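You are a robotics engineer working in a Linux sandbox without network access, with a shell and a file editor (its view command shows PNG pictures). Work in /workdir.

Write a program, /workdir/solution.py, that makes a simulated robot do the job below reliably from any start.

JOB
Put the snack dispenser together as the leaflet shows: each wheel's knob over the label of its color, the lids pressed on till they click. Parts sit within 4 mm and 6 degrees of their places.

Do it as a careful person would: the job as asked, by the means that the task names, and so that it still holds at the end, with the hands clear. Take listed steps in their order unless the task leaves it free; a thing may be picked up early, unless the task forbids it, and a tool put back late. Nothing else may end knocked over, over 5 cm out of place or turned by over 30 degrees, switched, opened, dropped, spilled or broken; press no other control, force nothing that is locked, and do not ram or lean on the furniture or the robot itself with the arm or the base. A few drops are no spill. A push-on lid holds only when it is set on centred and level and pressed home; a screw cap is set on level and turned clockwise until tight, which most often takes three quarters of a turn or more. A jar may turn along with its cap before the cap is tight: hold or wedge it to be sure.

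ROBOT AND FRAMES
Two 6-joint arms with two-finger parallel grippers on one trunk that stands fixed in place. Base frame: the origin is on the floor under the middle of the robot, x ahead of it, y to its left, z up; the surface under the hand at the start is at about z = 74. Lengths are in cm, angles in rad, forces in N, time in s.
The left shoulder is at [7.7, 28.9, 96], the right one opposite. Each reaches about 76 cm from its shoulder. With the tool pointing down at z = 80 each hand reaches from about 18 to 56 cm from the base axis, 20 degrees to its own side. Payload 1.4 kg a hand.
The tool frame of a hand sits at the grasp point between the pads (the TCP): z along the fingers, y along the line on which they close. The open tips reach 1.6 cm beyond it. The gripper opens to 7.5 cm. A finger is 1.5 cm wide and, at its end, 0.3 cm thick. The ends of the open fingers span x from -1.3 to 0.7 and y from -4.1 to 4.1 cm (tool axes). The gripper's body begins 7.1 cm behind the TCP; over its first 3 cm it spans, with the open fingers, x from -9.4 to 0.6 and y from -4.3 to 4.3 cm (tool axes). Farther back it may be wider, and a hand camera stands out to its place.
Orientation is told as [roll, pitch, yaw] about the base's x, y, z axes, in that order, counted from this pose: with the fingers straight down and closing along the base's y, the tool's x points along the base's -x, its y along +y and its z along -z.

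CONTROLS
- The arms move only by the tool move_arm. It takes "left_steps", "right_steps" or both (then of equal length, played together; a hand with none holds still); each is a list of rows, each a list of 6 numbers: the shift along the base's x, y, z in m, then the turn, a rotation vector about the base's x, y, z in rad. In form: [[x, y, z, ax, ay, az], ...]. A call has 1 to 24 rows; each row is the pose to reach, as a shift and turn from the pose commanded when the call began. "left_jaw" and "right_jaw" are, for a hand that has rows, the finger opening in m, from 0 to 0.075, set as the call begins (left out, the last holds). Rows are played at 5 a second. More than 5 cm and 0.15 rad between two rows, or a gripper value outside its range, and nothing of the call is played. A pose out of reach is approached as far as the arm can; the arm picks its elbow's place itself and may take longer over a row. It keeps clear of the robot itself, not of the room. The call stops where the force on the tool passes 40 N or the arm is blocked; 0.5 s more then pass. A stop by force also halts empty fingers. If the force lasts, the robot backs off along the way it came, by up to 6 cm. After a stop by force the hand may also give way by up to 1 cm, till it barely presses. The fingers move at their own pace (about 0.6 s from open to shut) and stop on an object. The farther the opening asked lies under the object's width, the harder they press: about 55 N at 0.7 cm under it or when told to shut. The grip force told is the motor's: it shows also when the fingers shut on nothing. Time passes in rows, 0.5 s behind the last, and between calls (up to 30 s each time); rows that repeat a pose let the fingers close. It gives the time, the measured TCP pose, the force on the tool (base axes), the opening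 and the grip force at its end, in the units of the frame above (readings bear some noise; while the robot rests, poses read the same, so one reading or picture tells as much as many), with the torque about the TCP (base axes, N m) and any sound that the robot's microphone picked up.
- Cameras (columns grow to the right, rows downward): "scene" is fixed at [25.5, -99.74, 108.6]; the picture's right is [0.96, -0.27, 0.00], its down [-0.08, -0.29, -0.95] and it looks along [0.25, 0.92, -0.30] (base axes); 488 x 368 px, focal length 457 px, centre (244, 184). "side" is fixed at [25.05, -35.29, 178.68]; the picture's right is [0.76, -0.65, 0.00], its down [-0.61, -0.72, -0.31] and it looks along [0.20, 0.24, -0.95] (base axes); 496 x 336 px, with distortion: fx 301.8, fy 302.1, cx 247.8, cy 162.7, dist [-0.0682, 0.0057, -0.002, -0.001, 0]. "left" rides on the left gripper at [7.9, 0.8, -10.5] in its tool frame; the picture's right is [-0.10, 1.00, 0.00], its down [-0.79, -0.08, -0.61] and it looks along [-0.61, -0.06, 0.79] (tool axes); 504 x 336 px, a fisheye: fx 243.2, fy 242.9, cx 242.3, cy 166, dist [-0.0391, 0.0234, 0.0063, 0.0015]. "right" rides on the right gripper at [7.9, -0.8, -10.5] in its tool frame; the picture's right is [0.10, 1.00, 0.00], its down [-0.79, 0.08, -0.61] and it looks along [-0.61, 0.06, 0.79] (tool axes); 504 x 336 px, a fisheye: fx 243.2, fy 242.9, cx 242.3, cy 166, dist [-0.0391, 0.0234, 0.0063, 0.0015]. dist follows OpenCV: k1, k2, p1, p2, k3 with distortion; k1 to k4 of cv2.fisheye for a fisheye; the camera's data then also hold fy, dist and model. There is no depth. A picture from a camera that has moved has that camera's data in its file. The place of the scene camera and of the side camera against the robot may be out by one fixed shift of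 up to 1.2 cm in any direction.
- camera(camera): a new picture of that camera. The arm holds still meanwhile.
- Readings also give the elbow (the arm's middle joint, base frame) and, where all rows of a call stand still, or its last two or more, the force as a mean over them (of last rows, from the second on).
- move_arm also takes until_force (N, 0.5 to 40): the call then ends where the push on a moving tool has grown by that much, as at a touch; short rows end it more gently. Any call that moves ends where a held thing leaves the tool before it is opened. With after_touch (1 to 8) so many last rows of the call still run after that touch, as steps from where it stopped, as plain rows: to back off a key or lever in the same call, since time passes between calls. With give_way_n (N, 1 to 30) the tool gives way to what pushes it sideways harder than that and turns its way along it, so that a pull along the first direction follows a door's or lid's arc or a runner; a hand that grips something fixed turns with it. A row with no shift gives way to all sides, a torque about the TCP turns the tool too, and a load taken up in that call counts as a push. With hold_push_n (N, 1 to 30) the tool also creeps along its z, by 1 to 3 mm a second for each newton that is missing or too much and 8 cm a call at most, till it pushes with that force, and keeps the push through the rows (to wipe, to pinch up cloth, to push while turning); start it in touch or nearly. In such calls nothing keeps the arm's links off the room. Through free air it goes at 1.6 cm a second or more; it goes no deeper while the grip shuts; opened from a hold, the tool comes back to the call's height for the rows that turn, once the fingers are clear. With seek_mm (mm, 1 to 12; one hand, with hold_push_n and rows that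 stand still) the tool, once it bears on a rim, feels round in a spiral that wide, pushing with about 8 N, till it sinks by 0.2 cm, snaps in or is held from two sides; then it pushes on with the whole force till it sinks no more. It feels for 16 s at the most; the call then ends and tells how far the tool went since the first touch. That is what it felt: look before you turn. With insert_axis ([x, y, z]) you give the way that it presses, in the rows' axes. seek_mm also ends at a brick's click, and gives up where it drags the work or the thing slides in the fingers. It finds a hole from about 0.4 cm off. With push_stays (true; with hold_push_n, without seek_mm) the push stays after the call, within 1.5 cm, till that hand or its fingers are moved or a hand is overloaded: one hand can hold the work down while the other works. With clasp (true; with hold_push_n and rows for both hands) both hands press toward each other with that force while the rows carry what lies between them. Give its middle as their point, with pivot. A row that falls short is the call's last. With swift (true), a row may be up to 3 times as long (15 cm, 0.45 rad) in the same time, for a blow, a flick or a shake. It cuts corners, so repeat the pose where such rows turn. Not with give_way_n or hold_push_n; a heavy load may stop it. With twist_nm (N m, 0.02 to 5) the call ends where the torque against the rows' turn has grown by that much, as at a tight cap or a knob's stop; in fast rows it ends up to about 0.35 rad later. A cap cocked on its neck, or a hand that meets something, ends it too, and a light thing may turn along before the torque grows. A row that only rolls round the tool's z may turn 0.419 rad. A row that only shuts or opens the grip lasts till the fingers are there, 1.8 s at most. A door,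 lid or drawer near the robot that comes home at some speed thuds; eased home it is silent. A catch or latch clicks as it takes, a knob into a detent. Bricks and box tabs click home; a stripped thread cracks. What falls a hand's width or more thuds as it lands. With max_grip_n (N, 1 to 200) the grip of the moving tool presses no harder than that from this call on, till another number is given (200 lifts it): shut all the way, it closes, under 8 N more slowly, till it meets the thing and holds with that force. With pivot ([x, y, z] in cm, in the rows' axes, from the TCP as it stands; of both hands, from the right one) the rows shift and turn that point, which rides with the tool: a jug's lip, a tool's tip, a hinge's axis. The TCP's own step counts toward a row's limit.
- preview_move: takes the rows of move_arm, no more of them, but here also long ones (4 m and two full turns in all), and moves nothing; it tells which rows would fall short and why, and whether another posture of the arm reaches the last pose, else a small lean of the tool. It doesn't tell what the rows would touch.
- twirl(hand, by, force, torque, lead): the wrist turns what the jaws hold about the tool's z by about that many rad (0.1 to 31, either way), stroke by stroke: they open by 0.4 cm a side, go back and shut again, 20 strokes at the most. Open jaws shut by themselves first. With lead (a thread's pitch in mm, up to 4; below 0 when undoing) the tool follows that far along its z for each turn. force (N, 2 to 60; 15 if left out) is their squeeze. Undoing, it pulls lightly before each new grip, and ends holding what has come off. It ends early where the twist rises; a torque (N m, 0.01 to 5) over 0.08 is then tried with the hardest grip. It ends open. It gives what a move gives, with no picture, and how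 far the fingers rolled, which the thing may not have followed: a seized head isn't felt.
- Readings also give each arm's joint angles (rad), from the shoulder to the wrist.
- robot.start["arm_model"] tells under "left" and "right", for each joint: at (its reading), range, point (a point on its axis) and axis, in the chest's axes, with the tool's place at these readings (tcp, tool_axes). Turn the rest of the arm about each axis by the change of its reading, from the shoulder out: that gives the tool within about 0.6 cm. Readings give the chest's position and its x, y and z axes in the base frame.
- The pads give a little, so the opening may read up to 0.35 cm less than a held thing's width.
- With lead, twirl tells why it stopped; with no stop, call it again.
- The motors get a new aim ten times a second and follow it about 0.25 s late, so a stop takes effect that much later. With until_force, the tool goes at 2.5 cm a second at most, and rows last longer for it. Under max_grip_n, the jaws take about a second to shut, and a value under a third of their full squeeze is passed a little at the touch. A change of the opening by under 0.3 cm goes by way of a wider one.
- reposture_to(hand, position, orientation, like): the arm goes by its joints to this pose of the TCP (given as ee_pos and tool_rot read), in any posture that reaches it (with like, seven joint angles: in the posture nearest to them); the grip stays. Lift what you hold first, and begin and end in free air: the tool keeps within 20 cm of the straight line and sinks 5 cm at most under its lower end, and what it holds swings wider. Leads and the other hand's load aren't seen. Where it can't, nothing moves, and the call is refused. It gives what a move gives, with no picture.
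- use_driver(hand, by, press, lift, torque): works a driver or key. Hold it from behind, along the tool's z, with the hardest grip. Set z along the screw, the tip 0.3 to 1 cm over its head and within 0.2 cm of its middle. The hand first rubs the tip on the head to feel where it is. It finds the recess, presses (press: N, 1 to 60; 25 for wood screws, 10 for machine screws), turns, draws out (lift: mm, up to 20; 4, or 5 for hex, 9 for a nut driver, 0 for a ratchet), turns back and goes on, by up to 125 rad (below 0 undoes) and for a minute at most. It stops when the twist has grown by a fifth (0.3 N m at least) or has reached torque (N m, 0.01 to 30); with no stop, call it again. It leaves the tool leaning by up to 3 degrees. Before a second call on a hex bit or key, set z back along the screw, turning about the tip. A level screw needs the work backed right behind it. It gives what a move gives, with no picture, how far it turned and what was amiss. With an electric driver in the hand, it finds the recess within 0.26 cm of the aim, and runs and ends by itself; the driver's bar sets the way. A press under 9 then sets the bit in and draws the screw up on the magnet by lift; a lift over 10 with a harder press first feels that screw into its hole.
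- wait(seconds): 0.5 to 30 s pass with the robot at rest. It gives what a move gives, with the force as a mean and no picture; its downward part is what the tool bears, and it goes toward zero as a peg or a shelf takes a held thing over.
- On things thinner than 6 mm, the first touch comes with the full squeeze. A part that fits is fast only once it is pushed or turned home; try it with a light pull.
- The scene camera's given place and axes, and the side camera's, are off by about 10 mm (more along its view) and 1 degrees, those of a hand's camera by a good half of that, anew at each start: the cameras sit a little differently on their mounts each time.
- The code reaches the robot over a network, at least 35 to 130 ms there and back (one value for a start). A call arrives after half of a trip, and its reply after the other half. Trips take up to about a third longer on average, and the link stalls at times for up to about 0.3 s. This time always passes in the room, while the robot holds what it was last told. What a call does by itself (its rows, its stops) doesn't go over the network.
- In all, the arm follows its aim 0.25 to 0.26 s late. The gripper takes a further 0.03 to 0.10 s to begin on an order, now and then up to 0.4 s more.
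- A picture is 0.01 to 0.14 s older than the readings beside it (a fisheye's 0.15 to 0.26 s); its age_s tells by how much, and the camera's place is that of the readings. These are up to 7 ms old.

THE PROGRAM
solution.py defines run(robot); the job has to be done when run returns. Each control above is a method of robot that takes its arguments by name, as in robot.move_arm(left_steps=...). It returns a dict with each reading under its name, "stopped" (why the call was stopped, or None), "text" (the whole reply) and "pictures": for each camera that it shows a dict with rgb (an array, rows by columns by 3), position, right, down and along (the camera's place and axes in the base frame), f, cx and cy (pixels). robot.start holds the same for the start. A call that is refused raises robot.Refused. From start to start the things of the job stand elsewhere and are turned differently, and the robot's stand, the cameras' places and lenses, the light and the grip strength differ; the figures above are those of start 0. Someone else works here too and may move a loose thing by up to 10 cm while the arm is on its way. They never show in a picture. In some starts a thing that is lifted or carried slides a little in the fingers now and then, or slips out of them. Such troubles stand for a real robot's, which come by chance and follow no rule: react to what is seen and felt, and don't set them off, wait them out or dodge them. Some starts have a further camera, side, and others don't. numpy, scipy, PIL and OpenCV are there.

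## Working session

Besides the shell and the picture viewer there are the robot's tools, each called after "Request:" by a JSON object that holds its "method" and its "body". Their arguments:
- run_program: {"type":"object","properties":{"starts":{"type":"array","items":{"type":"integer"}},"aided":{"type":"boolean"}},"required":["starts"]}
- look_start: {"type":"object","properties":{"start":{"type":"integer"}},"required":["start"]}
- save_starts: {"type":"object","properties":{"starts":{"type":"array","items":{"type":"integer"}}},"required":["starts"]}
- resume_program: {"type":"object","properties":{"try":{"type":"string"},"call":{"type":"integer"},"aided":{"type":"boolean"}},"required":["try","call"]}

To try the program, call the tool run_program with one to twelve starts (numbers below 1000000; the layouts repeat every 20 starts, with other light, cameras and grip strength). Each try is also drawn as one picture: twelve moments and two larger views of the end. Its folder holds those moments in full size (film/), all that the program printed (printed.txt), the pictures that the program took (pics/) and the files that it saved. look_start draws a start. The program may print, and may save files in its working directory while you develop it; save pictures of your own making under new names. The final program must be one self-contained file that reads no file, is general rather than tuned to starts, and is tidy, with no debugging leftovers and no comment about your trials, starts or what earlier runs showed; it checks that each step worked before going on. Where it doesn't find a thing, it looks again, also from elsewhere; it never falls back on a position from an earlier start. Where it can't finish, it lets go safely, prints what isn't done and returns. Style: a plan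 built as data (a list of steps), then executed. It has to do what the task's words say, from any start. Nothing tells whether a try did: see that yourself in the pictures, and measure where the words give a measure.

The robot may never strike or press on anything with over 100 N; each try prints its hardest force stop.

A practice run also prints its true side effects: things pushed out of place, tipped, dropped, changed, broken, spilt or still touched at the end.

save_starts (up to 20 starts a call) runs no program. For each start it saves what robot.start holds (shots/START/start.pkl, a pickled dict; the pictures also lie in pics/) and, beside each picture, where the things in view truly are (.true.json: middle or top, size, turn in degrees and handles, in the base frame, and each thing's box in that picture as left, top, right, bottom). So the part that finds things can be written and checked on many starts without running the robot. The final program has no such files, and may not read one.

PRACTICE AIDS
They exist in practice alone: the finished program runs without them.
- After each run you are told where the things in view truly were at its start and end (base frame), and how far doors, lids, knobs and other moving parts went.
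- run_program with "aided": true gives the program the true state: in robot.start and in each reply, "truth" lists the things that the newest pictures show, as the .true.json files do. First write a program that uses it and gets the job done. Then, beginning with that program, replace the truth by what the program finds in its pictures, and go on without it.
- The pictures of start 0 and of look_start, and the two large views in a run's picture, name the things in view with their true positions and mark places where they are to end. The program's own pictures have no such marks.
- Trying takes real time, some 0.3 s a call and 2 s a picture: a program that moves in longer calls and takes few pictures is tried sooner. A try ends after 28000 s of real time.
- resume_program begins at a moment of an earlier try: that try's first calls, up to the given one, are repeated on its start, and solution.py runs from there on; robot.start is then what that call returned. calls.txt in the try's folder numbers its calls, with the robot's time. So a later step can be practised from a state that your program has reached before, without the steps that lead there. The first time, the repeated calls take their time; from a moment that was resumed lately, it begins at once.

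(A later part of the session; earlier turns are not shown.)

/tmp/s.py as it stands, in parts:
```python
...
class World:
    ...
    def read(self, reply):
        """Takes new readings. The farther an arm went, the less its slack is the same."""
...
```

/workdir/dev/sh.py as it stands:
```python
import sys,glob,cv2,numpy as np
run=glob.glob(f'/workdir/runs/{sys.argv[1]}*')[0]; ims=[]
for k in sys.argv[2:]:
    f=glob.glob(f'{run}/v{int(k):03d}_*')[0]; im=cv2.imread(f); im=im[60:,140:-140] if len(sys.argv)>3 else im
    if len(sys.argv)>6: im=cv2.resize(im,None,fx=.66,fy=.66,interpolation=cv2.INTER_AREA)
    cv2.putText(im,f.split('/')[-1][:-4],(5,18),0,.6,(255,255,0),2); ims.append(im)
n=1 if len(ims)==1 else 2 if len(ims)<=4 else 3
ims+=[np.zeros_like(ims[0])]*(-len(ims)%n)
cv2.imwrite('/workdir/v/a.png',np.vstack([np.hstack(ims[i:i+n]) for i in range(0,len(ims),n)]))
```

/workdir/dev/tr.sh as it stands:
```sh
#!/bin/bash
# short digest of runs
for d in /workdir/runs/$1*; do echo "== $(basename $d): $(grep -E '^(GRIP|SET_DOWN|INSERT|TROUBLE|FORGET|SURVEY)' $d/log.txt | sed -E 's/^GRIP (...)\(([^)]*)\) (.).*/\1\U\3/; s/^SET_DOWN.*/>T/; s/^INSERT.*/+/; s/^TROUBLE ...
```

```bash
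cd /workdir/runs; ../dev/tr.sh 024; tail -n 8 024_start201/log.txt | cut -c1-250; tail -3 024_start201/calls.txt | cut -c1-200; cat 024_start201/printed.txt; ls 024_start201 | tr '\n' ' '
```

```text
== 024_start200: S briR>T fooR <<the foot is not where it was #67>> (forget foo(54,-7,-116) grip) S fooR legR+ legR+ (forget leg(32,-2,19) lose) <<the leg is no longer in the hand #220>> S legR+ briR+ chuL+ chuL+ oraL>T oraL+ greR+ canL+ canL+ lidR+ lidR+ 
== 024_start201: 
== 024_start202: S briR>T fooR legR+ legR+ briR+ chuR <<the chute is not where it was #225>> (forget chu(46,23,157) grip) S chuL+ chuL>T chuL+ oraL>T oraL+ greL>T greL+ canL+ canL+ lidR+ lidR+ 
== 024_start203: S fooR fooL legR+ legR+ briL+ chuL+ chuL+ oraL <<the orange wheel is not where it was #337>> (forget ora(40,45,131) grip) S oraL>T oraL+ greL+ canL+ canL+ lidR+ lidR+ 
== 024_start204: S briL>T fooL legL+ legR+ briL <<a thing is not where it was #191>> (forget chu(38,18,-116) check) S briL+ chuL+ chuL+ oraL+ greL>T greL+ canL+ canL+ lidR+ lidR+ 
== 024_start206: (forget foo(59,-10,154) find) (forget foo(59,-10,153) find) S briL>T (forget bri(46,7,-67) lose) <<the bridge is no longer in the hand #98>> S fooR <<the foot is not where it was #153>> (forget foo(58,-10,153) grip) S fooR fooR legR+ legR+ <<no way to get at the bridge #364>> (forget bri(44,1,93) check) (forget chu(44,24,-130) check) S <<no way to get at the bridge #403>> S <<no way to get at the bridge #439>> S <<no way to get at the bridge #475>> S <<no way to get at the bridge #511>> S <<no way to get at the bridge #547>> 
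== 024_start207: S briR>T fooR legR+ legR+ briR+ chuL+ chuL+ oraL>T oraL <<the orange wheel is not where it was #374>> (forget ora(48,33,-163) grip) S oraL+ greL>T greL+ canL+ canL+ lidR+ lidR+ 
== 024_start208: S briR>T fooL legR+ legR+ briR+ chuL+ chuL+ oraL>T oraL+ greL>T greL+ canL+ canL+ lidR+ lidR+ 
  FIND leaflet 0.09 YES 10 ['0.28lea(85,-18,-94)', '0.25lea(85,-19,-94)', '0.24lea(86,-19,-95)']
   VERDICT blo(42,-39,-88) 0.15 79/85 79/81 76/72 73/38 74/27
  FIND block 0.09 YES 10 ['0.15blo(42,-39,-88)', '0.15blo(42,-39,-88)', '0.15blo(42,-39,92)']
   VERDICT leg(42,-35,-88) 0.10 72/34 66/30 61/20 76/10 71/10
  FIND leg 0.09 YES 4 ['0.10leg(42,-35,-88)', '0.07leg(42,-42,-88)', '-0.09leg(53,-26,-88)']
  FIND leg 0.09 NO 100 ['0.11leg(42,-35,-88)', '0.08leg(42,-42,-88)', '-0.07leg(49,6,30)']
   VERDICT bri(35,-16,101) 0.24 86/184 85/107 86/97 86/69 85/57 86/36 86/34
  FIND bridge 0.09 YES 4 ['0.24bri(35,-16,101)', '0.24bri(35,-16,101)', '0.24bri(35,-16,-79)']
38 58.1 s move_arm
39 58.2 s camera
40 61.1 s move_arm
calls.txt film film.png log.txt pics printed.txt solution.py 
```

```bash
cat /sys/fs/cgroup/memory.events /sys/fs/cgroup/memory.max /sys/fs/cgroup/memory.peak 2>&1 | tr '\n' ' '; dmesg 2>&1 | tail -5; free -m; cd /workdir/runs; grep -B3 -A3 TROUBLE 024_start200/log.txt 024_start202/log.txt 024_start203/log.txt 024_start207/log.txt -h | cut -c1-250
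```

```text
cat: /sys/fs/cgroup/memory.events: No such file or directory cat: /sys/fs/cgroup/memory.max: No such file or directory cat: /sys/fs/cgroup/memory.peak: No such file or directory bash: line 131: dmesg: command not found
               total        used        free      shared  buff/cache   available
Mem:            3984         359        3512          13         340        3624
Swap:              0           0           0
GRIP foo(54,-7,-116) right z[-0.18  0.18 -0.97] p[10.9  -0.1   3.83] w3.1 [295s #64]
   t130 #65 r n24 jaw4.7  at[ 48.42 -17.63  82.49] off[-0.7 -1.3 -2.3] F[ 4.  1. -1.] w4.75 
  LOOK 19 r close_in foo42/310! bri80/24 blo86/41 can64/162 chu71/51 leg75/21 
TROUBLE the foot is not where it was ['execute', 'place_foot', 'g', 'grip', 'close_in'] #67
   t132 #68 r n4 jaw4.7  at[ 48.51 -17.74  82.43] off[-0.7 -1.3 -2.3] F[ 4.  1. -2.] w4.75 
   t133 #69 r n1   at[ 48.46 -17.57  82.49] off[-0.4 -0.8 -2.3] F[ 4.  1. -1.] w4.75 
FORGET foo(54,-7,-116) by grip [302s #69]
--
  LOOK 58 r lift foo74/79 bri84/221 blo85/108 lid77/25 can63/103 chu68/16 leg62/21 leg65/60[-0.4 -0.1 -1.  -0.  -0.8  0.7] 
INSERT leg right 1 [516s #218]
FORGET leg(32,-2,19) by lose [524s #220]
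TROUBLE the leg is no longer in the hand ['insert', 'travel', 'play', 'play', 'lose'] #220
   PLAY TROUBLE the leg is no longer in the hand  0.0
right_finger_force: 42.2
right_joint angles: [0.833, 0.421, 0.0, 1.735, 0.796, 1.213, -1.3]
right_elbow: [14.6, -20.6, 120.1]
--
   t324 #222 l n17 jaw3.0  at[27.18 48.11 99.97] off[ 1.   1.  -0.2] F[3. 2. 1.] w3.0 
   t329 #223 r n21 jaw7.2  at[44.26 19.92 85.2 ] off[-0.8 -1.5  1.3] F[-0.  0.  2.] w7.25 
  LOOK 60 r close_in can43/155! can70/47 chu15/167! chu60/121 ['GONE chute']
TROUBLE the chute is not where it was ['fit', 'lift', 'g', 'grip', 'close_in'] #225
   t331 #226 r n4 jaw7.2  at[44.36 19.97 85.28] off[-0.9 -1.5  1. ] F[1. 0. 2.] w7.25 
   t332 #227 r n1   at[44.28 19.92 85.07] off[-0.7 -1.5 -0.3] F[2. 1. 1.] w7.25 
FORGET chu(46,23,157) by grip [540s #227]
--
   t435 #334 l n2   at[45.02  5.72 96.13] off[ 2.5 -1.3  2.9] F[-8.  4. -4.] w7.22 
   t439 #335 l n20 jaw3.7  at[40.97 45.77 81.52] off[-0.5 -3.8  2.3] F[ 5.  2. -0.] w3.71 
  LOOK 84 l close_in can60/106 can63/143 ora20/81! ['GONE orange']
TROUBLE the orange wheel is not where it was ['carry_out', 'lift', 'g', 'grip', 'close_in'] #337
   t442 #338 l n4 jaw3.7  at[40.93 45.73 81.5 ] off[-0.5 -3.8  2.3] F[ 4.  2. -2.] w3.71 
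   t442 #339 l n1   at[41.09 45.8  81.57] off[ 0.6 -3.5  2.9] F[-1. -0. -1.] w3.71 
FORGET ora(40,45,131) by grip [696s #339]
--
GRIP ora(48,33,-163) left z[ 0.    0.69 -0.72] p[-0.   -3.91  0.58] w2.5 [792s #370]
   t502 #372 l n32 jaw3.7  at[46.15 39.75 80.34] off[-0.4  0.2 -0.1] F[-4. -2.  0.] w3.65 
  LOOK 91 l close_in foo58/91 bri75/14 lid58/27 can50/150 can45/61! gre67/84 ora47/50! leg67/19 leg59/20 
TROUBLE the orange wheel is not where it was ['fit', 'lift', 'g', 'grip', 'close_in'] #374
   t504 #375 l n4 jaw3.7  at[46.22 39.77 80.34] off[-0.3  0.3  0. ] F[-4. -2.  0.] w3.65 
   t505 #376 l n1   at[46.11 39.76 80.32] off[-0.7  0.3 -0.2] F[ 3.  2. -0.] w3.65 
FORGET ora(48,33,-163) by grip [801s #376]
```

```bash
cd /workdir; python3 dev/sh.py 024_start200 19 && cp v/a.png v/b.png; python3 dev/sh.py 024_start207 91; python3 -c "
import cv2,numpy as np
cv2.imwrite('/workdir/v/a.png',np.hstack([cv2.imread('/workdir/v/b.png')[:,100:-100],cv2.imread('/workdir/v/a.png')[:,100:-100]]))"; grep -E "VERDICT foo|SURVEY" runs/024_start200/log.txt | cut -c1-200 | head -4;  grep -E "LOOK.*foo" runs/024_start200/log.txt | head -8 | cut -c1-200
```

```text
   VERDICT foo(54,-7,-116) 0.18 79/266 75/243 69/192 78/183 73/195 64/161 71/167 68/114 72/141 69/71 78/42 63/31!
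SURVEY pics 1-12 foo(54,-7,-116) lea(81,-20,-87) blo(46,-35,-111) leg(47,-31,-111) leg(44,-38,-111) bri(36,-13,-99) chu(38,30,86) chu(61,19,118) ora(33,19,101) gre(32,9,-92) can(51,19,60) can(75,11,46
   VERDICT foo(50,-11,-116) 0.17 76/280 69/258 69/259 79/212 73/245 71/201 69/164 70/170 84/165 74/140 74/183 70/150 83/132 73/67 71/59
SURVEY pics 20-35 lea(81,-20,-87) blo(46,-35,-111) leg(47,-31,-110) leg(44,-38,-109) bri(50,-49,76) chu(38,30,86) chu(61,19,118) ora(33,19,101) gre(32,9,-92) can(50,19,60) can(75,11,46) lid(38,-53,17)
  LOOK 13 r close_in foo73/199 bri80/177 can50/25! gre75/37 
  LOOK 14 r close_in foo73/174 bri82/181 gre80/19 
  LOOK 15 r close_in foo73/116 bri79/179 
  LOOK 16 r lift foo73/208 can58/19 gre57/20 bri74/163 
  LOOK 19 r close_in foo42/310! bri80/24 blo86/41 can64/162 chu71/51 leg75/21 
  LOOK 36 r close_in foo76/335 bri83/56 blo86/86 can62/134 chu66/24 chu75/21 gre69/33 ora67/16 leg65/64 
  LOOK 37 r close_in foo73/329 bri81/29 blo86/93 can57/137 chu66/15 gre55/18! leg72/64 
  LOOK 38 r close_in foo74/314 bri75/21 blo85/96 can61/137 leg75/41 
```

View /workdir/v/a.png

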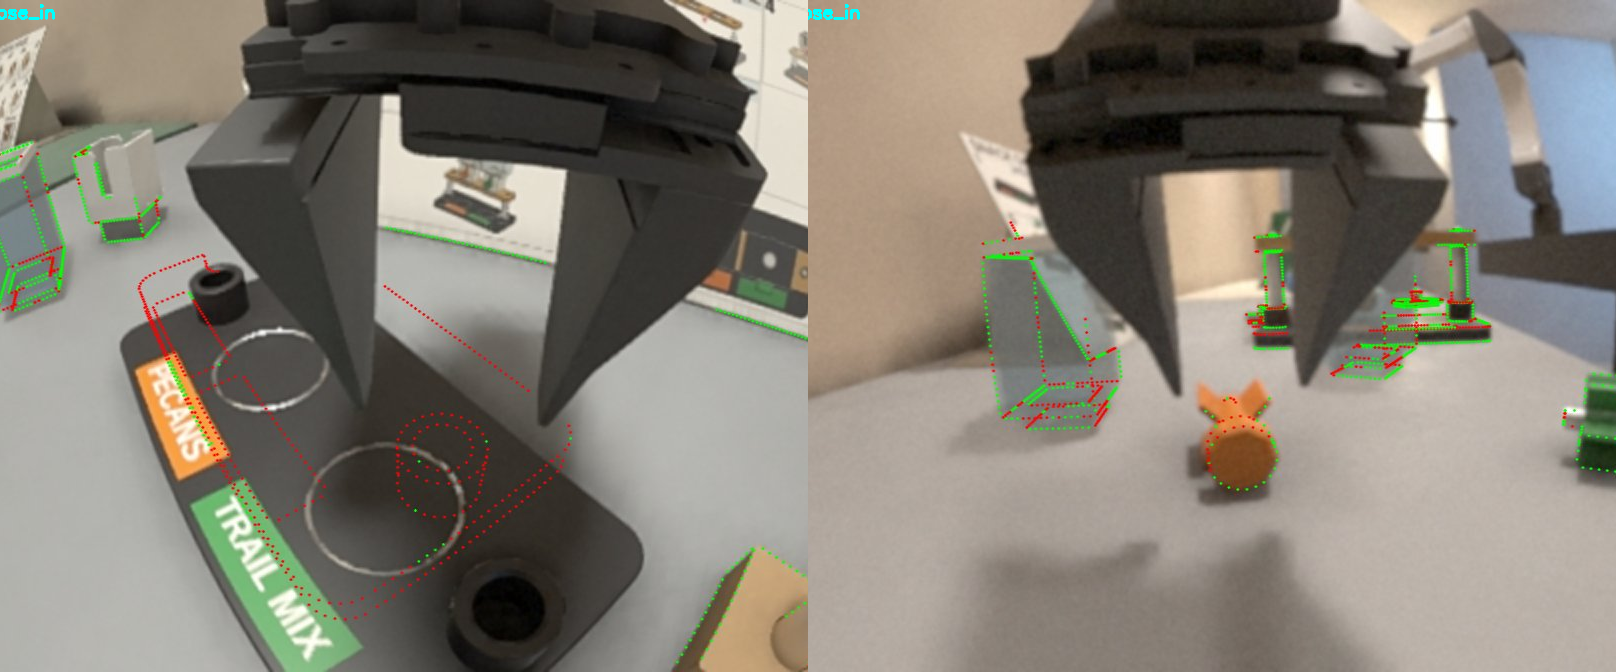

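```bash
cd /workdir/runs; grep -vE "^   t[0-9]|REL|VERDICT [^fb]|FIND (lea|blo|leg|chu|ora|gre|can|lid)" 024_start206/log.txt | cut -c1-210 | head -62
```

```text
SHOTS 12 [] [51s]
   VERDICT foo(59,-10,154) 0.12 70/226 65/214 65/194 72/174 69/152 65/134 69/142 73/166 59/109 66/112 67/68 61/45
  FIND foot 0.09 YES 47 ['0.12foo(59,-10,154)', '0.12foo(58,-6,157)', '0.11foo(59,-9,155)']
FORGET foo(59,-10,154) by find [88s #37]
   VERDICT blo(44,-32,-99) 0.13 72/72 78/59 74/69 73/58 70/43 61/39! 71/25 76/31 78/15 80/13
   VERDICT bri(39,-8,-93) 0.25 85/138 85/150 86/147 85/119 86/113 85/55 85/66 85/53
  FIND bridge 0.09 YES 4 ['0.25bri(39,-8,-93)', '0.25bri(39,-8,87)', '0.25bri(39,-9,-93)']
   VERDICT foo(59,-10,153) 0.12 65/215 65/195 70/226 73/166 69/152 69/142 59/109 72/174 66/112 65/134 66/68 60/46!
  FIND foot 0.04 YES 43 ['0.12foo(58,-10,153)', '0.12foo(59,-10,153)', '0.12foo(59,-10,153)']
FORGET foo(59,-10,153) by find [246s #37]
SHOTS 14 [[53.0, -12.0, 74.0], [65.0, -19.0, 74.0], [61.0, -17.0, 74.0]] [321s]
   VERDICT blo(44,-32,-99) 0.17 81/70 83/69 76/66 78/60 78/49 79/45 84/44 80/38 81/38 80/16 76/15 82/13
   VERDICT bri(38,-8,-93) 0.24 85/142 82/141 86/125 86/126 85/103 86/99 86/92 86/90 86/85 85/51 86/13
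   VERDICT foo(58,-10,153) 0.14 73/247 70/262 68/271 71/246 69/238 71/260 70/260 69/235 70/226 72/218 65/214 75/251 75/172 65/194 70/240 72/174 69/152 73/166 65/134 69/142 65/130 66/111 59/109 66/68 59/42!
  FIND foot 0.09 YES 8 ['0.14foo(58,-10,153)', '0.14foo(58,-10,153)', '0.14foo(58,-10,153)']
SURVEY pics 1-26 lea(88,-13,-93) blo(44,-32,-99) leg(43,-35,-100) bri(38,-8,-93) chu(45,23,-129) chu(42,34,48) gre(50,15,84) can(58,28,56) can(70,12,-162) lid(56,-31,-144) lid(53,-49,-88) leg(45,-28,-97) ora(74
TABLE [32, 33, 34] [-70.  52.]
GRIP bri(38,-8,-93) left z[ 0.5   0.   -0.87] p[-0.48  0.    2.04] w5.6 [336s #79]
  LOOK 27 l close_in foo74/252 bri79/167 blo73/27 lid55/21! leg53/15! leg68/14 
  LOOK 28 l close_in foo73/213[-1.3 -1.7 -0.   0.  -0.1 -0.1] bri77/171 blo72/20 
  LOOK 29 l close_in foo72/160 bri70/163 blo66/16! lid37/11! 
  LOOK 30 l lift foo72/193 lid51/39 bri65/151[-0.9 -2.  -0.1  0.8  0.1 -0.3] 
SET_DOWN bridge left [49.24 45.31] 1 [363s #97]
FORGET bri(46,7,-67) by lose [367s #98]
TROUBLE the bridge is no longer in the hand ['set_down', 'travel', 'play', 'play', 'lose'] #98
   PLAY TROUBLE the bridge is no longer in the hand : 3.04
right_finger_force: 0.1
right_joint angles: [-0.637, 0.065, 0.0, 1.674, 1.239, 1.58, -0.052]
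right_elbow: [9.0, -32.2, 122.3]
left joints allow a turn about the tool's z of: [1.396, -2.793]
chest position: [0.02, -0.0, 96.01]
chest axes: [[1.0, 0.0, 0.0], [0.0, 1.0, 0.0], [0.0, 0.0, 1.0]]
stopped in row 12 (left hand): the held thing left the tool; the commanded pose is now the measured one
SHOTS 16 [[46.0, 7.0, 74.0]] [432s]
   VERDICT foo(58,-10,153) 0.08 62/276 67/242 55/218 66/211 60/202 62/163 63/153 57/151 62/151 58/145 57/142 54/142! 44/105! 51/68! 50/17!
   VERDICT blo(44,-32,-99) 0.16 73/69 78/68 79/58 83/55 80/49 78/48 77/39 78/37 80/34 81/26 77/22 84/19 79/14
  FIND bridge 0.09 NO 19 ['0.04bri(44,1,91)', '0.04bri(44,1,-89)', '-0.07bri(43,-4,-75)']
   VERDICT bri(44,1,93) 0.04 50/233! 52/215! 64/161 70/178 56/158 62/155 54/126! 66/119 52/123! 60/116 69/56 82/61 70/36 64/25! 50/23! 61/22!
  FIND bridge 0.04 YES 19 ['0.04bri(44,1,91)', '0.04bri(44,1,-89)', '-0.07bri(43,-4,-75)']
SURVEY pics 31-46 lea(88,-13,-93) blo(44,-32,-99) leg(43,-35,-100) chu(45,23,-129) chu(42,34,48) gre(50,15,85) can(58,28,58) can(70,12,-162) lid(56,-31,-144) lid(53,-49,-88) leg(45,-28,-98) ora(74,27,-172) foo(
TABLE [32, 33, 34] [-70.  52.]
GRIP foo(58,-10,153) right z[-0.43 -0.25 -0.87] p[11.07  0.15  3.84] w3.1 [444s #147]
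  LOOK 47 r close_in foo54/248 bri55/291[ 2.2  3.7  0.   0.1 -0.1  0.7] blo78/22 lid49/73 can52/136[-1.4 -0.8 -0.   0.  -0.   1.5] can52/22! chu67/95 gre60/67 ora58/27 
  LOOK 48 r close_in foo50/225! bri55/311 lid50/64 can56/121 can35/16! chu69/68 gre59/71 ora56/28 
TROUBLE the foot is not where it was ['execute', 'place_foot', 'g', 'grip', 'close_in'] #153
FORGET foo(58,-10,153) by grip [456s #155]
SHOTS 16 [[58.0, -10.0, 74.0]] [517s]
   VERDICT blo(44,-32,-99) 0.17 80/69 79/67 78/63 83/55 79/53 79/53 75/40 76/38 79/33 76/21 77/21 84/19 75/16
   VERDICT bri(44,1,93) -0.01 64/161 59/158 56/144 35/138! 54/126! 52/125! 67/119 60/115 46/79! 45/69! 81/63 68/53 67/38 67/27 49/31! 50/23!
   VERDICT foo(59,-10,153) 0.11 65/256 67/236 68/209 67/216 62/216 68/204 58/198 62/197 62/125 65/143 64/142 60/134 49/93! 52/64! 57/16!
  FIND foot 0.09 YES 50 ['0.11foo(59,-10,153)', '0.10foo(58,-10,153)', '0.10foo(59,-10,153)']
SURVEY pics 49-64 lea(88,-13,-93) blo(44,-32,-99) leg(43,-35,-101) chu(45,23,-130) chu(42,34,48) gre(50,15,84) can(58,28,58) can(70,12,-162) lid(56,-31,-144) lid(53,-49,-88) leg(45,-28,-98) ora(74,27,-172) bri(
TABLE [32, 33, 34] [-70.  52.]
GRIP foo(59,-10,153) right z[-0.5  -0.5  -0.71] p[-10.5    0.3    3.73] w3.1 [530s #204]
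  LOOK 65 r close_in foo66/249 can62/77 can60/217 ora51/26! 
  LOOK 66 r close_in foo68/242 can65/35 can61/215 ora51/25! 
  LOOK 67 r close_in foo65/224[-2.   1.3 -0.  -0.  -0.1 -0.8] can74/20 can62/226 ora51/23! 
  LOOK 68 r place_foot can71/15 can63/227 ora48/23! foo66/216[-1.2  0.3  1.1  1.4 -0.1  0.9] 
  LOOK 69 r place_foot can70/22[-2.1  0.3  0.   0.  -0.   1. ] can61/223[-1.6  1.9  0.   0.   0.   0.2] ora52/23! foo68/222[-1.2  1.7  1.8  0.7 -0.   0.4] 
  LOOK 70 r place_foot can61/46 can61/218 ora50/24! foo69/220[ 0.4 -1.7 -0.2 -1.4 -0.2 -0.9] 
  LOOK 71 r place_foot can61/76 can63/214 ora49/24! foo70/220 
  LOOK 72 r rest foo66/268[ 0.5 -1.5 -0.  -0.2  0.  -0. ] can58/160 can61/205 gre59/22 ora53/26! 
```

View /workdir/runs/024_start206/film.png

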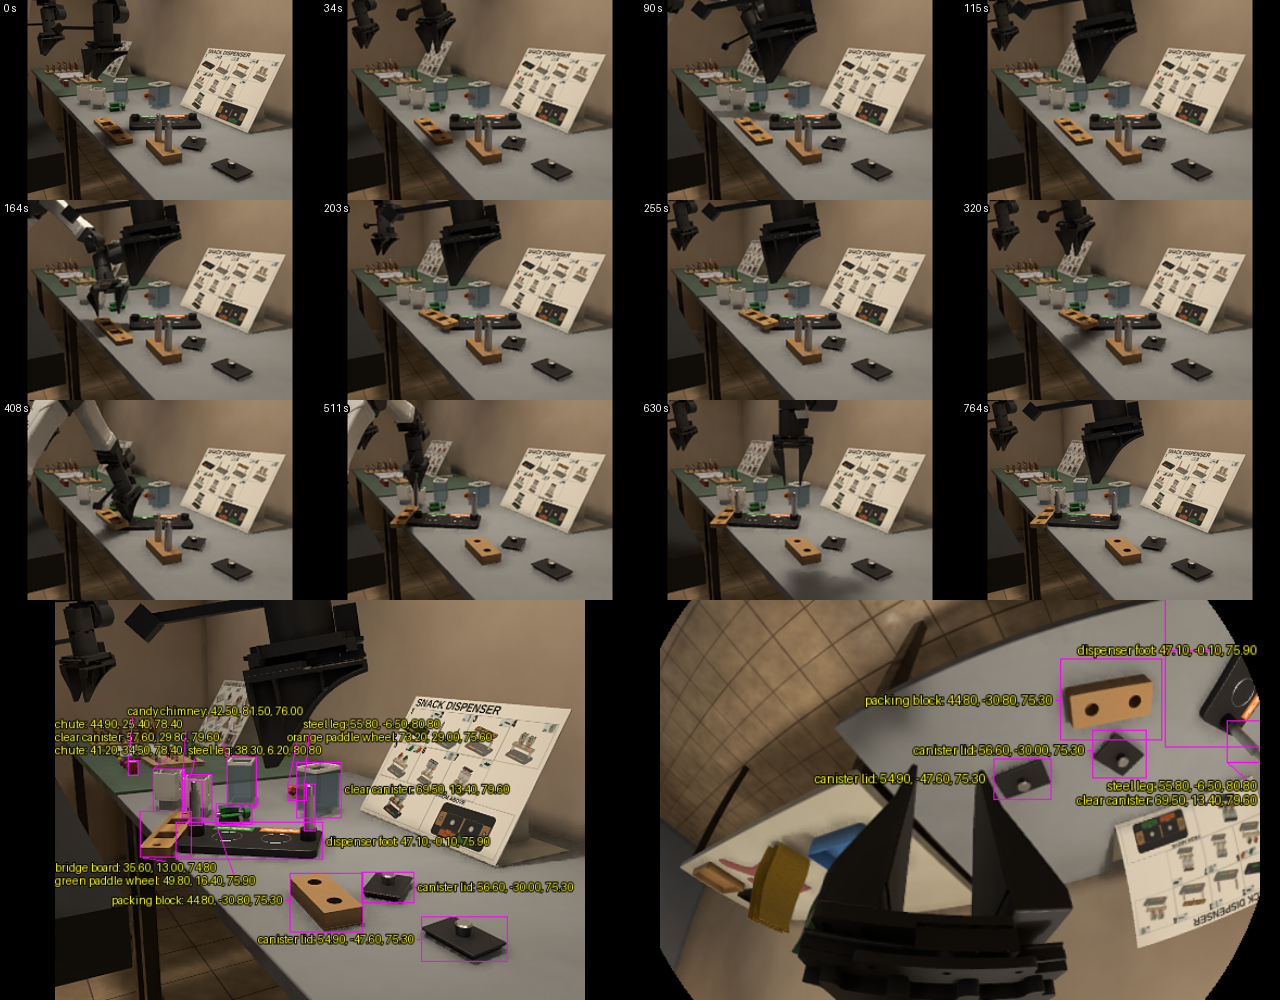

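```bash
cd /workdir/runs; for r in 024_start200 024_start206 022_start101; do grep -h -B14 "the held thing left" $r/log.txt | grep -E "^   t|stopped in|FORGET|GRIP|left the" | cut -c1-200 | tail -4; done; grep -A8 "no longer in the hand \[" 024_start200/log.txt >/dev/null; grep -E "FIND leg|SURVEY" 024_start200/log.txt | tail -2 | cut -c1-330; python3 - <<'E'
import json,glob
f=sorted(glob.glob('/workdir/runs/024_start206/pics/*')); print(len(f),f[:6]); print(open([x for x in f if x.endswith('json')][5]).read()[:600])
E
head -5 024_start206/calls.txt
```

```text
   t324 #215 r n4 jaw0.0  at[ 47.01 -31.45  81.4 ] off[ 0.6 -0.1 -0.4] F[-2.  0. -0.] w1.88 
   t326 #216 r n6   at[ 46.93 -31.46  84.74] off[-0.1  0.2 -1.9] F[ 5.  0. -3.] w1.88 
FORGET leg(32,-2,19) by lose [524s #220]
stopped in row 7 (right hand): the held thing left the tool; the commanded pose is now the measured one
   t176 #94 l n4 jaw0.0  at[38.16 -7.55 75.97] off[ 0.6  0.6 -0.1] F[ 1.  0. -0.] w5.59 
   t178 #95 l n6   at[38.15 -7.29 78.98] off[ 0.7  3.4 -4.8] F[-0.  0. -3.] w5.59 
FORGET bri(46,7,-67) by lose [367s #98]
stopped in row 12 (left hand): the held thing left the tool; the commanded pose is now the measured one
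   t120 r n1   at[ 42.51 -41.44  81.45] off[0.2 0.4 0.3] F[-4.  0. -0.] w3.98 
   t122 r n4 jaw0.0  at[ 42.56 -41.43  81.48] off[0.7 0.5 0.6] F[-0.  0.  0.] w1.88 
   t124 r n6   at[ 42.55 -41.29  84.79] off[ 0.6  1.9 -1.3] F[-1. -1. -3.] w1.88 
   t127 r n19   at[ 40.53 -48.39  96.06] off[ -71.4 -305.7   95.2] R67 F[-1.  0. -2.] w0.0 ['stopped in row 9 (right hand): the held thing left the tool; the commanded pose is now the measured one', '
  FIND leg 0.09 YES 3 ['0.19leg(35,-4,-176)', '-0.21leg(44,-38,-111)', '-0.22leg(47,-31,-111)']
SURVEY pics 59-90 lea(81,-20,-87) blo(46,-35,-110) leg(53,1,-70 s-1) bri(50,-48,76) chu(37,30,87) chu(61,19,119) ora(33,19,102) gre(32,9,-91) can(50,19,60) can(74,11,46) lid(38,-53,17) lid(34,-37,-103) foo(42,-0,-175) leg(35,-5,-178) {'orange': -1, 'green': 1} [723s]
332 ['/workdir/runs/024_start206/pics/000_left.json', '/workdir/runs/024_start206/pics/000_left.png', '/workdir/runs/024_start206/pics/000_right.json', '/workdir/runs/024_start206/pics/000_right.png', '/workdir/runs/024_start206/pics/000_scene.json', '/workdir/runs/024_start206/pics/000_scene.png']
{"position": [27.91, 20.01, 110.12], "right": [0.5601, 0.8279, 0.0279], "down": [0.4529, -0.3343, 0.8266], "along": [0.6937, -0.4503, -0.5621], "f": 243.2, "cx": 242.3, "cy": 166.0, "fy": 242.9, "dist": [-0.0391, 0.0234, 0.0063, 0.0015], "model": "fisheye", "age_s": 0.16}
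1 3.9 s move_arm
2 4.7 s move_arm
3 4.8 s camera
4 9.1 s move_arm
5 9.9 s move_arm
```

```bash
cd /workdir; grep -A9 "GRIP leg(35" runs/024_start200/log.txt | cut -c1-200; grep -E "VERDICT leg|SHOTS|FIND leg" runs/024_start200/log.txt | tail -8 | cut -c1-200;  python3 dev/sh.py 024_start200 60 65 76 91
```

```text
GRIP leg(35,-5,-178) right z[ 0.09 -0.33 -0.94] p[0. 0. 7.] w2.0 [724s #320]
   t549 #321 r n24 jaw4.0  at[35.32 -5.91 87.54] off[-0.5 -1.1  1. ] F[-2. -2.  0.] w4.0 
  LOOK 91 r close_in foo71/315 can67/135 chu72/97 gre69/52 ora73/22 leg71/50 leg63/65[-0.1  0.1  0.  -0.  -0.   2.7] 
   t551 #324 r n5  [20] at[35.25 -5.07 84.72] off[ 0.7 -1.2  1.1] F[-1.  0.  1.] w4.0 
   t552 #325 r n1   at[35.22 -5.06 84.71] off[ 0.4 -1.1  0.9] F[ 0. -0.  2.] w4.0 
  LOOK 92 r close_in foo69/296 can64/124 chu73/76 gre67/26 ora75/18 leg80/22 leg64/73 
   t554 #327 r n4  [20] at[34.97 -4.54 82.66] off[ 1.1 -1.4  1.4] F[-0. -2.  1.] w4.0 
  LOOK 93 r close_in foo66/277 can61/110 chu73/59 gre66/21 ora69/12 leg69/76[-0.1 -0.1  0.  -0.   0.   3.9] 
   t556 #330 r n1   at[34.97 -4.44 82.52] off[ 1.4 -0.2  0.5] F[-3. -2.  1.] w4.0 
   t556 #331 r n1   at[34.87 -4.47 82.62] off[0.7 0.  0.8] F[-3. -3.  1.] w4.0 
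  FIND leg 0.04 NO 99 ['-0.02leg(85,-76,7 LYING)', '-0.02leg(95,-75,0 LYING)', '-0.03leg(85,-76,-178 LYING)']
SHOTS 6 [[41.0, 0.0, 74.0]] [719s]
   VERDICT leg(53,1,-70 s-1) 0.12 67/43 73/41 68/33 68/11
   VERDICT leg(35,-5,-178) 0.19 75/50 77/49 62/47 75/48 76/24 72/24 75/46 65/46 65/46 64/44 63/44 74/35 57/36 77/34 73/33 72/33 56/36
  FIND leg 0.09 YES 3 ['0.19leg(35,-4,-176)', '-0.21leg(44,-38,-111)', '-0.22leg(47,-31,-111)']
SHOTS 6 [[42.0, -0.0, 90.0]] [1596s]
   VERDICT leg(53,1,-69 s-1) 0.07 68/15 71/15 75/15 65/10
   VERDICT leg(31,-1,-159 s1) 0.12 71/21 70/21 68/21 71/20
```

View /workdir/v/a.png

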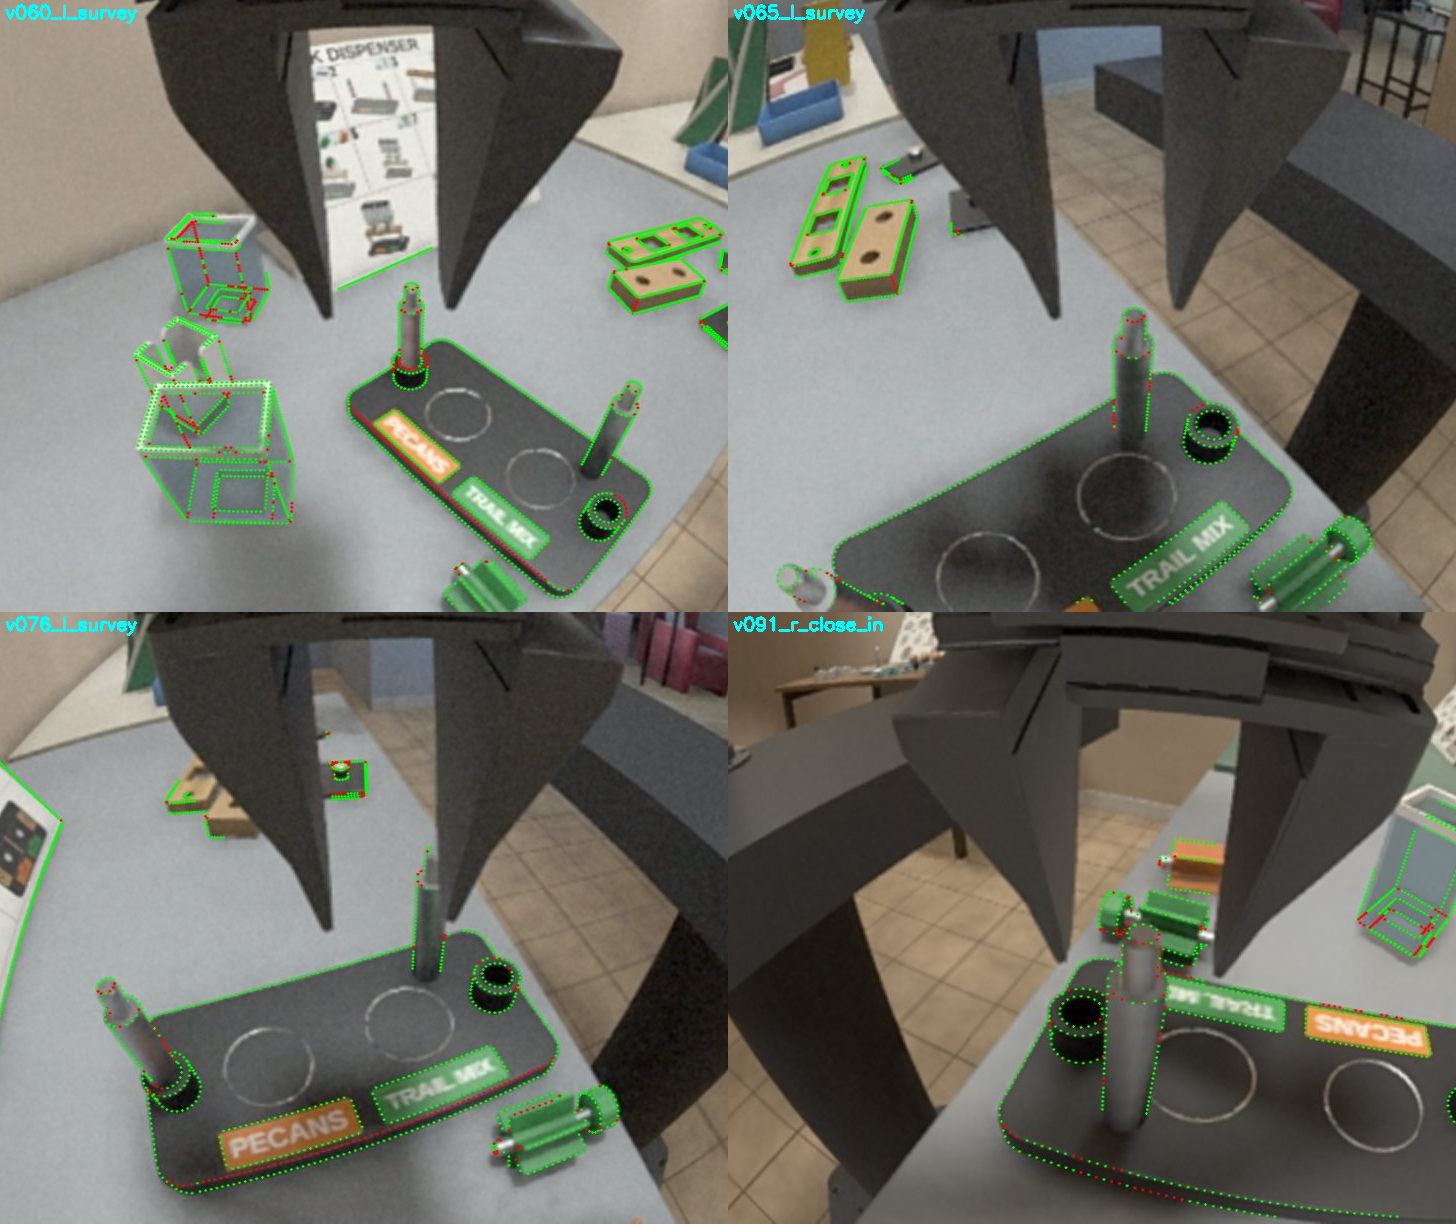

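```bash
cd /workdir; python3 - <<'E'
import cv2,glob,numpy as np
f=sorted(glob.glob('/workdir/runs/024_start206/v0*survey*'))
ims=[cv2.resize(cv2.imread(f[k]),None,fx=.5,fy=.5,interpolation=cv2.INTER_AREA) for k in (1,2,4,7,8,10)]
cv2.imwrite('v/a.png',np.vstack([np.hstack(ims[:3]),np.hstack(ims[3:])]))
E
```

```text
(no output)
```

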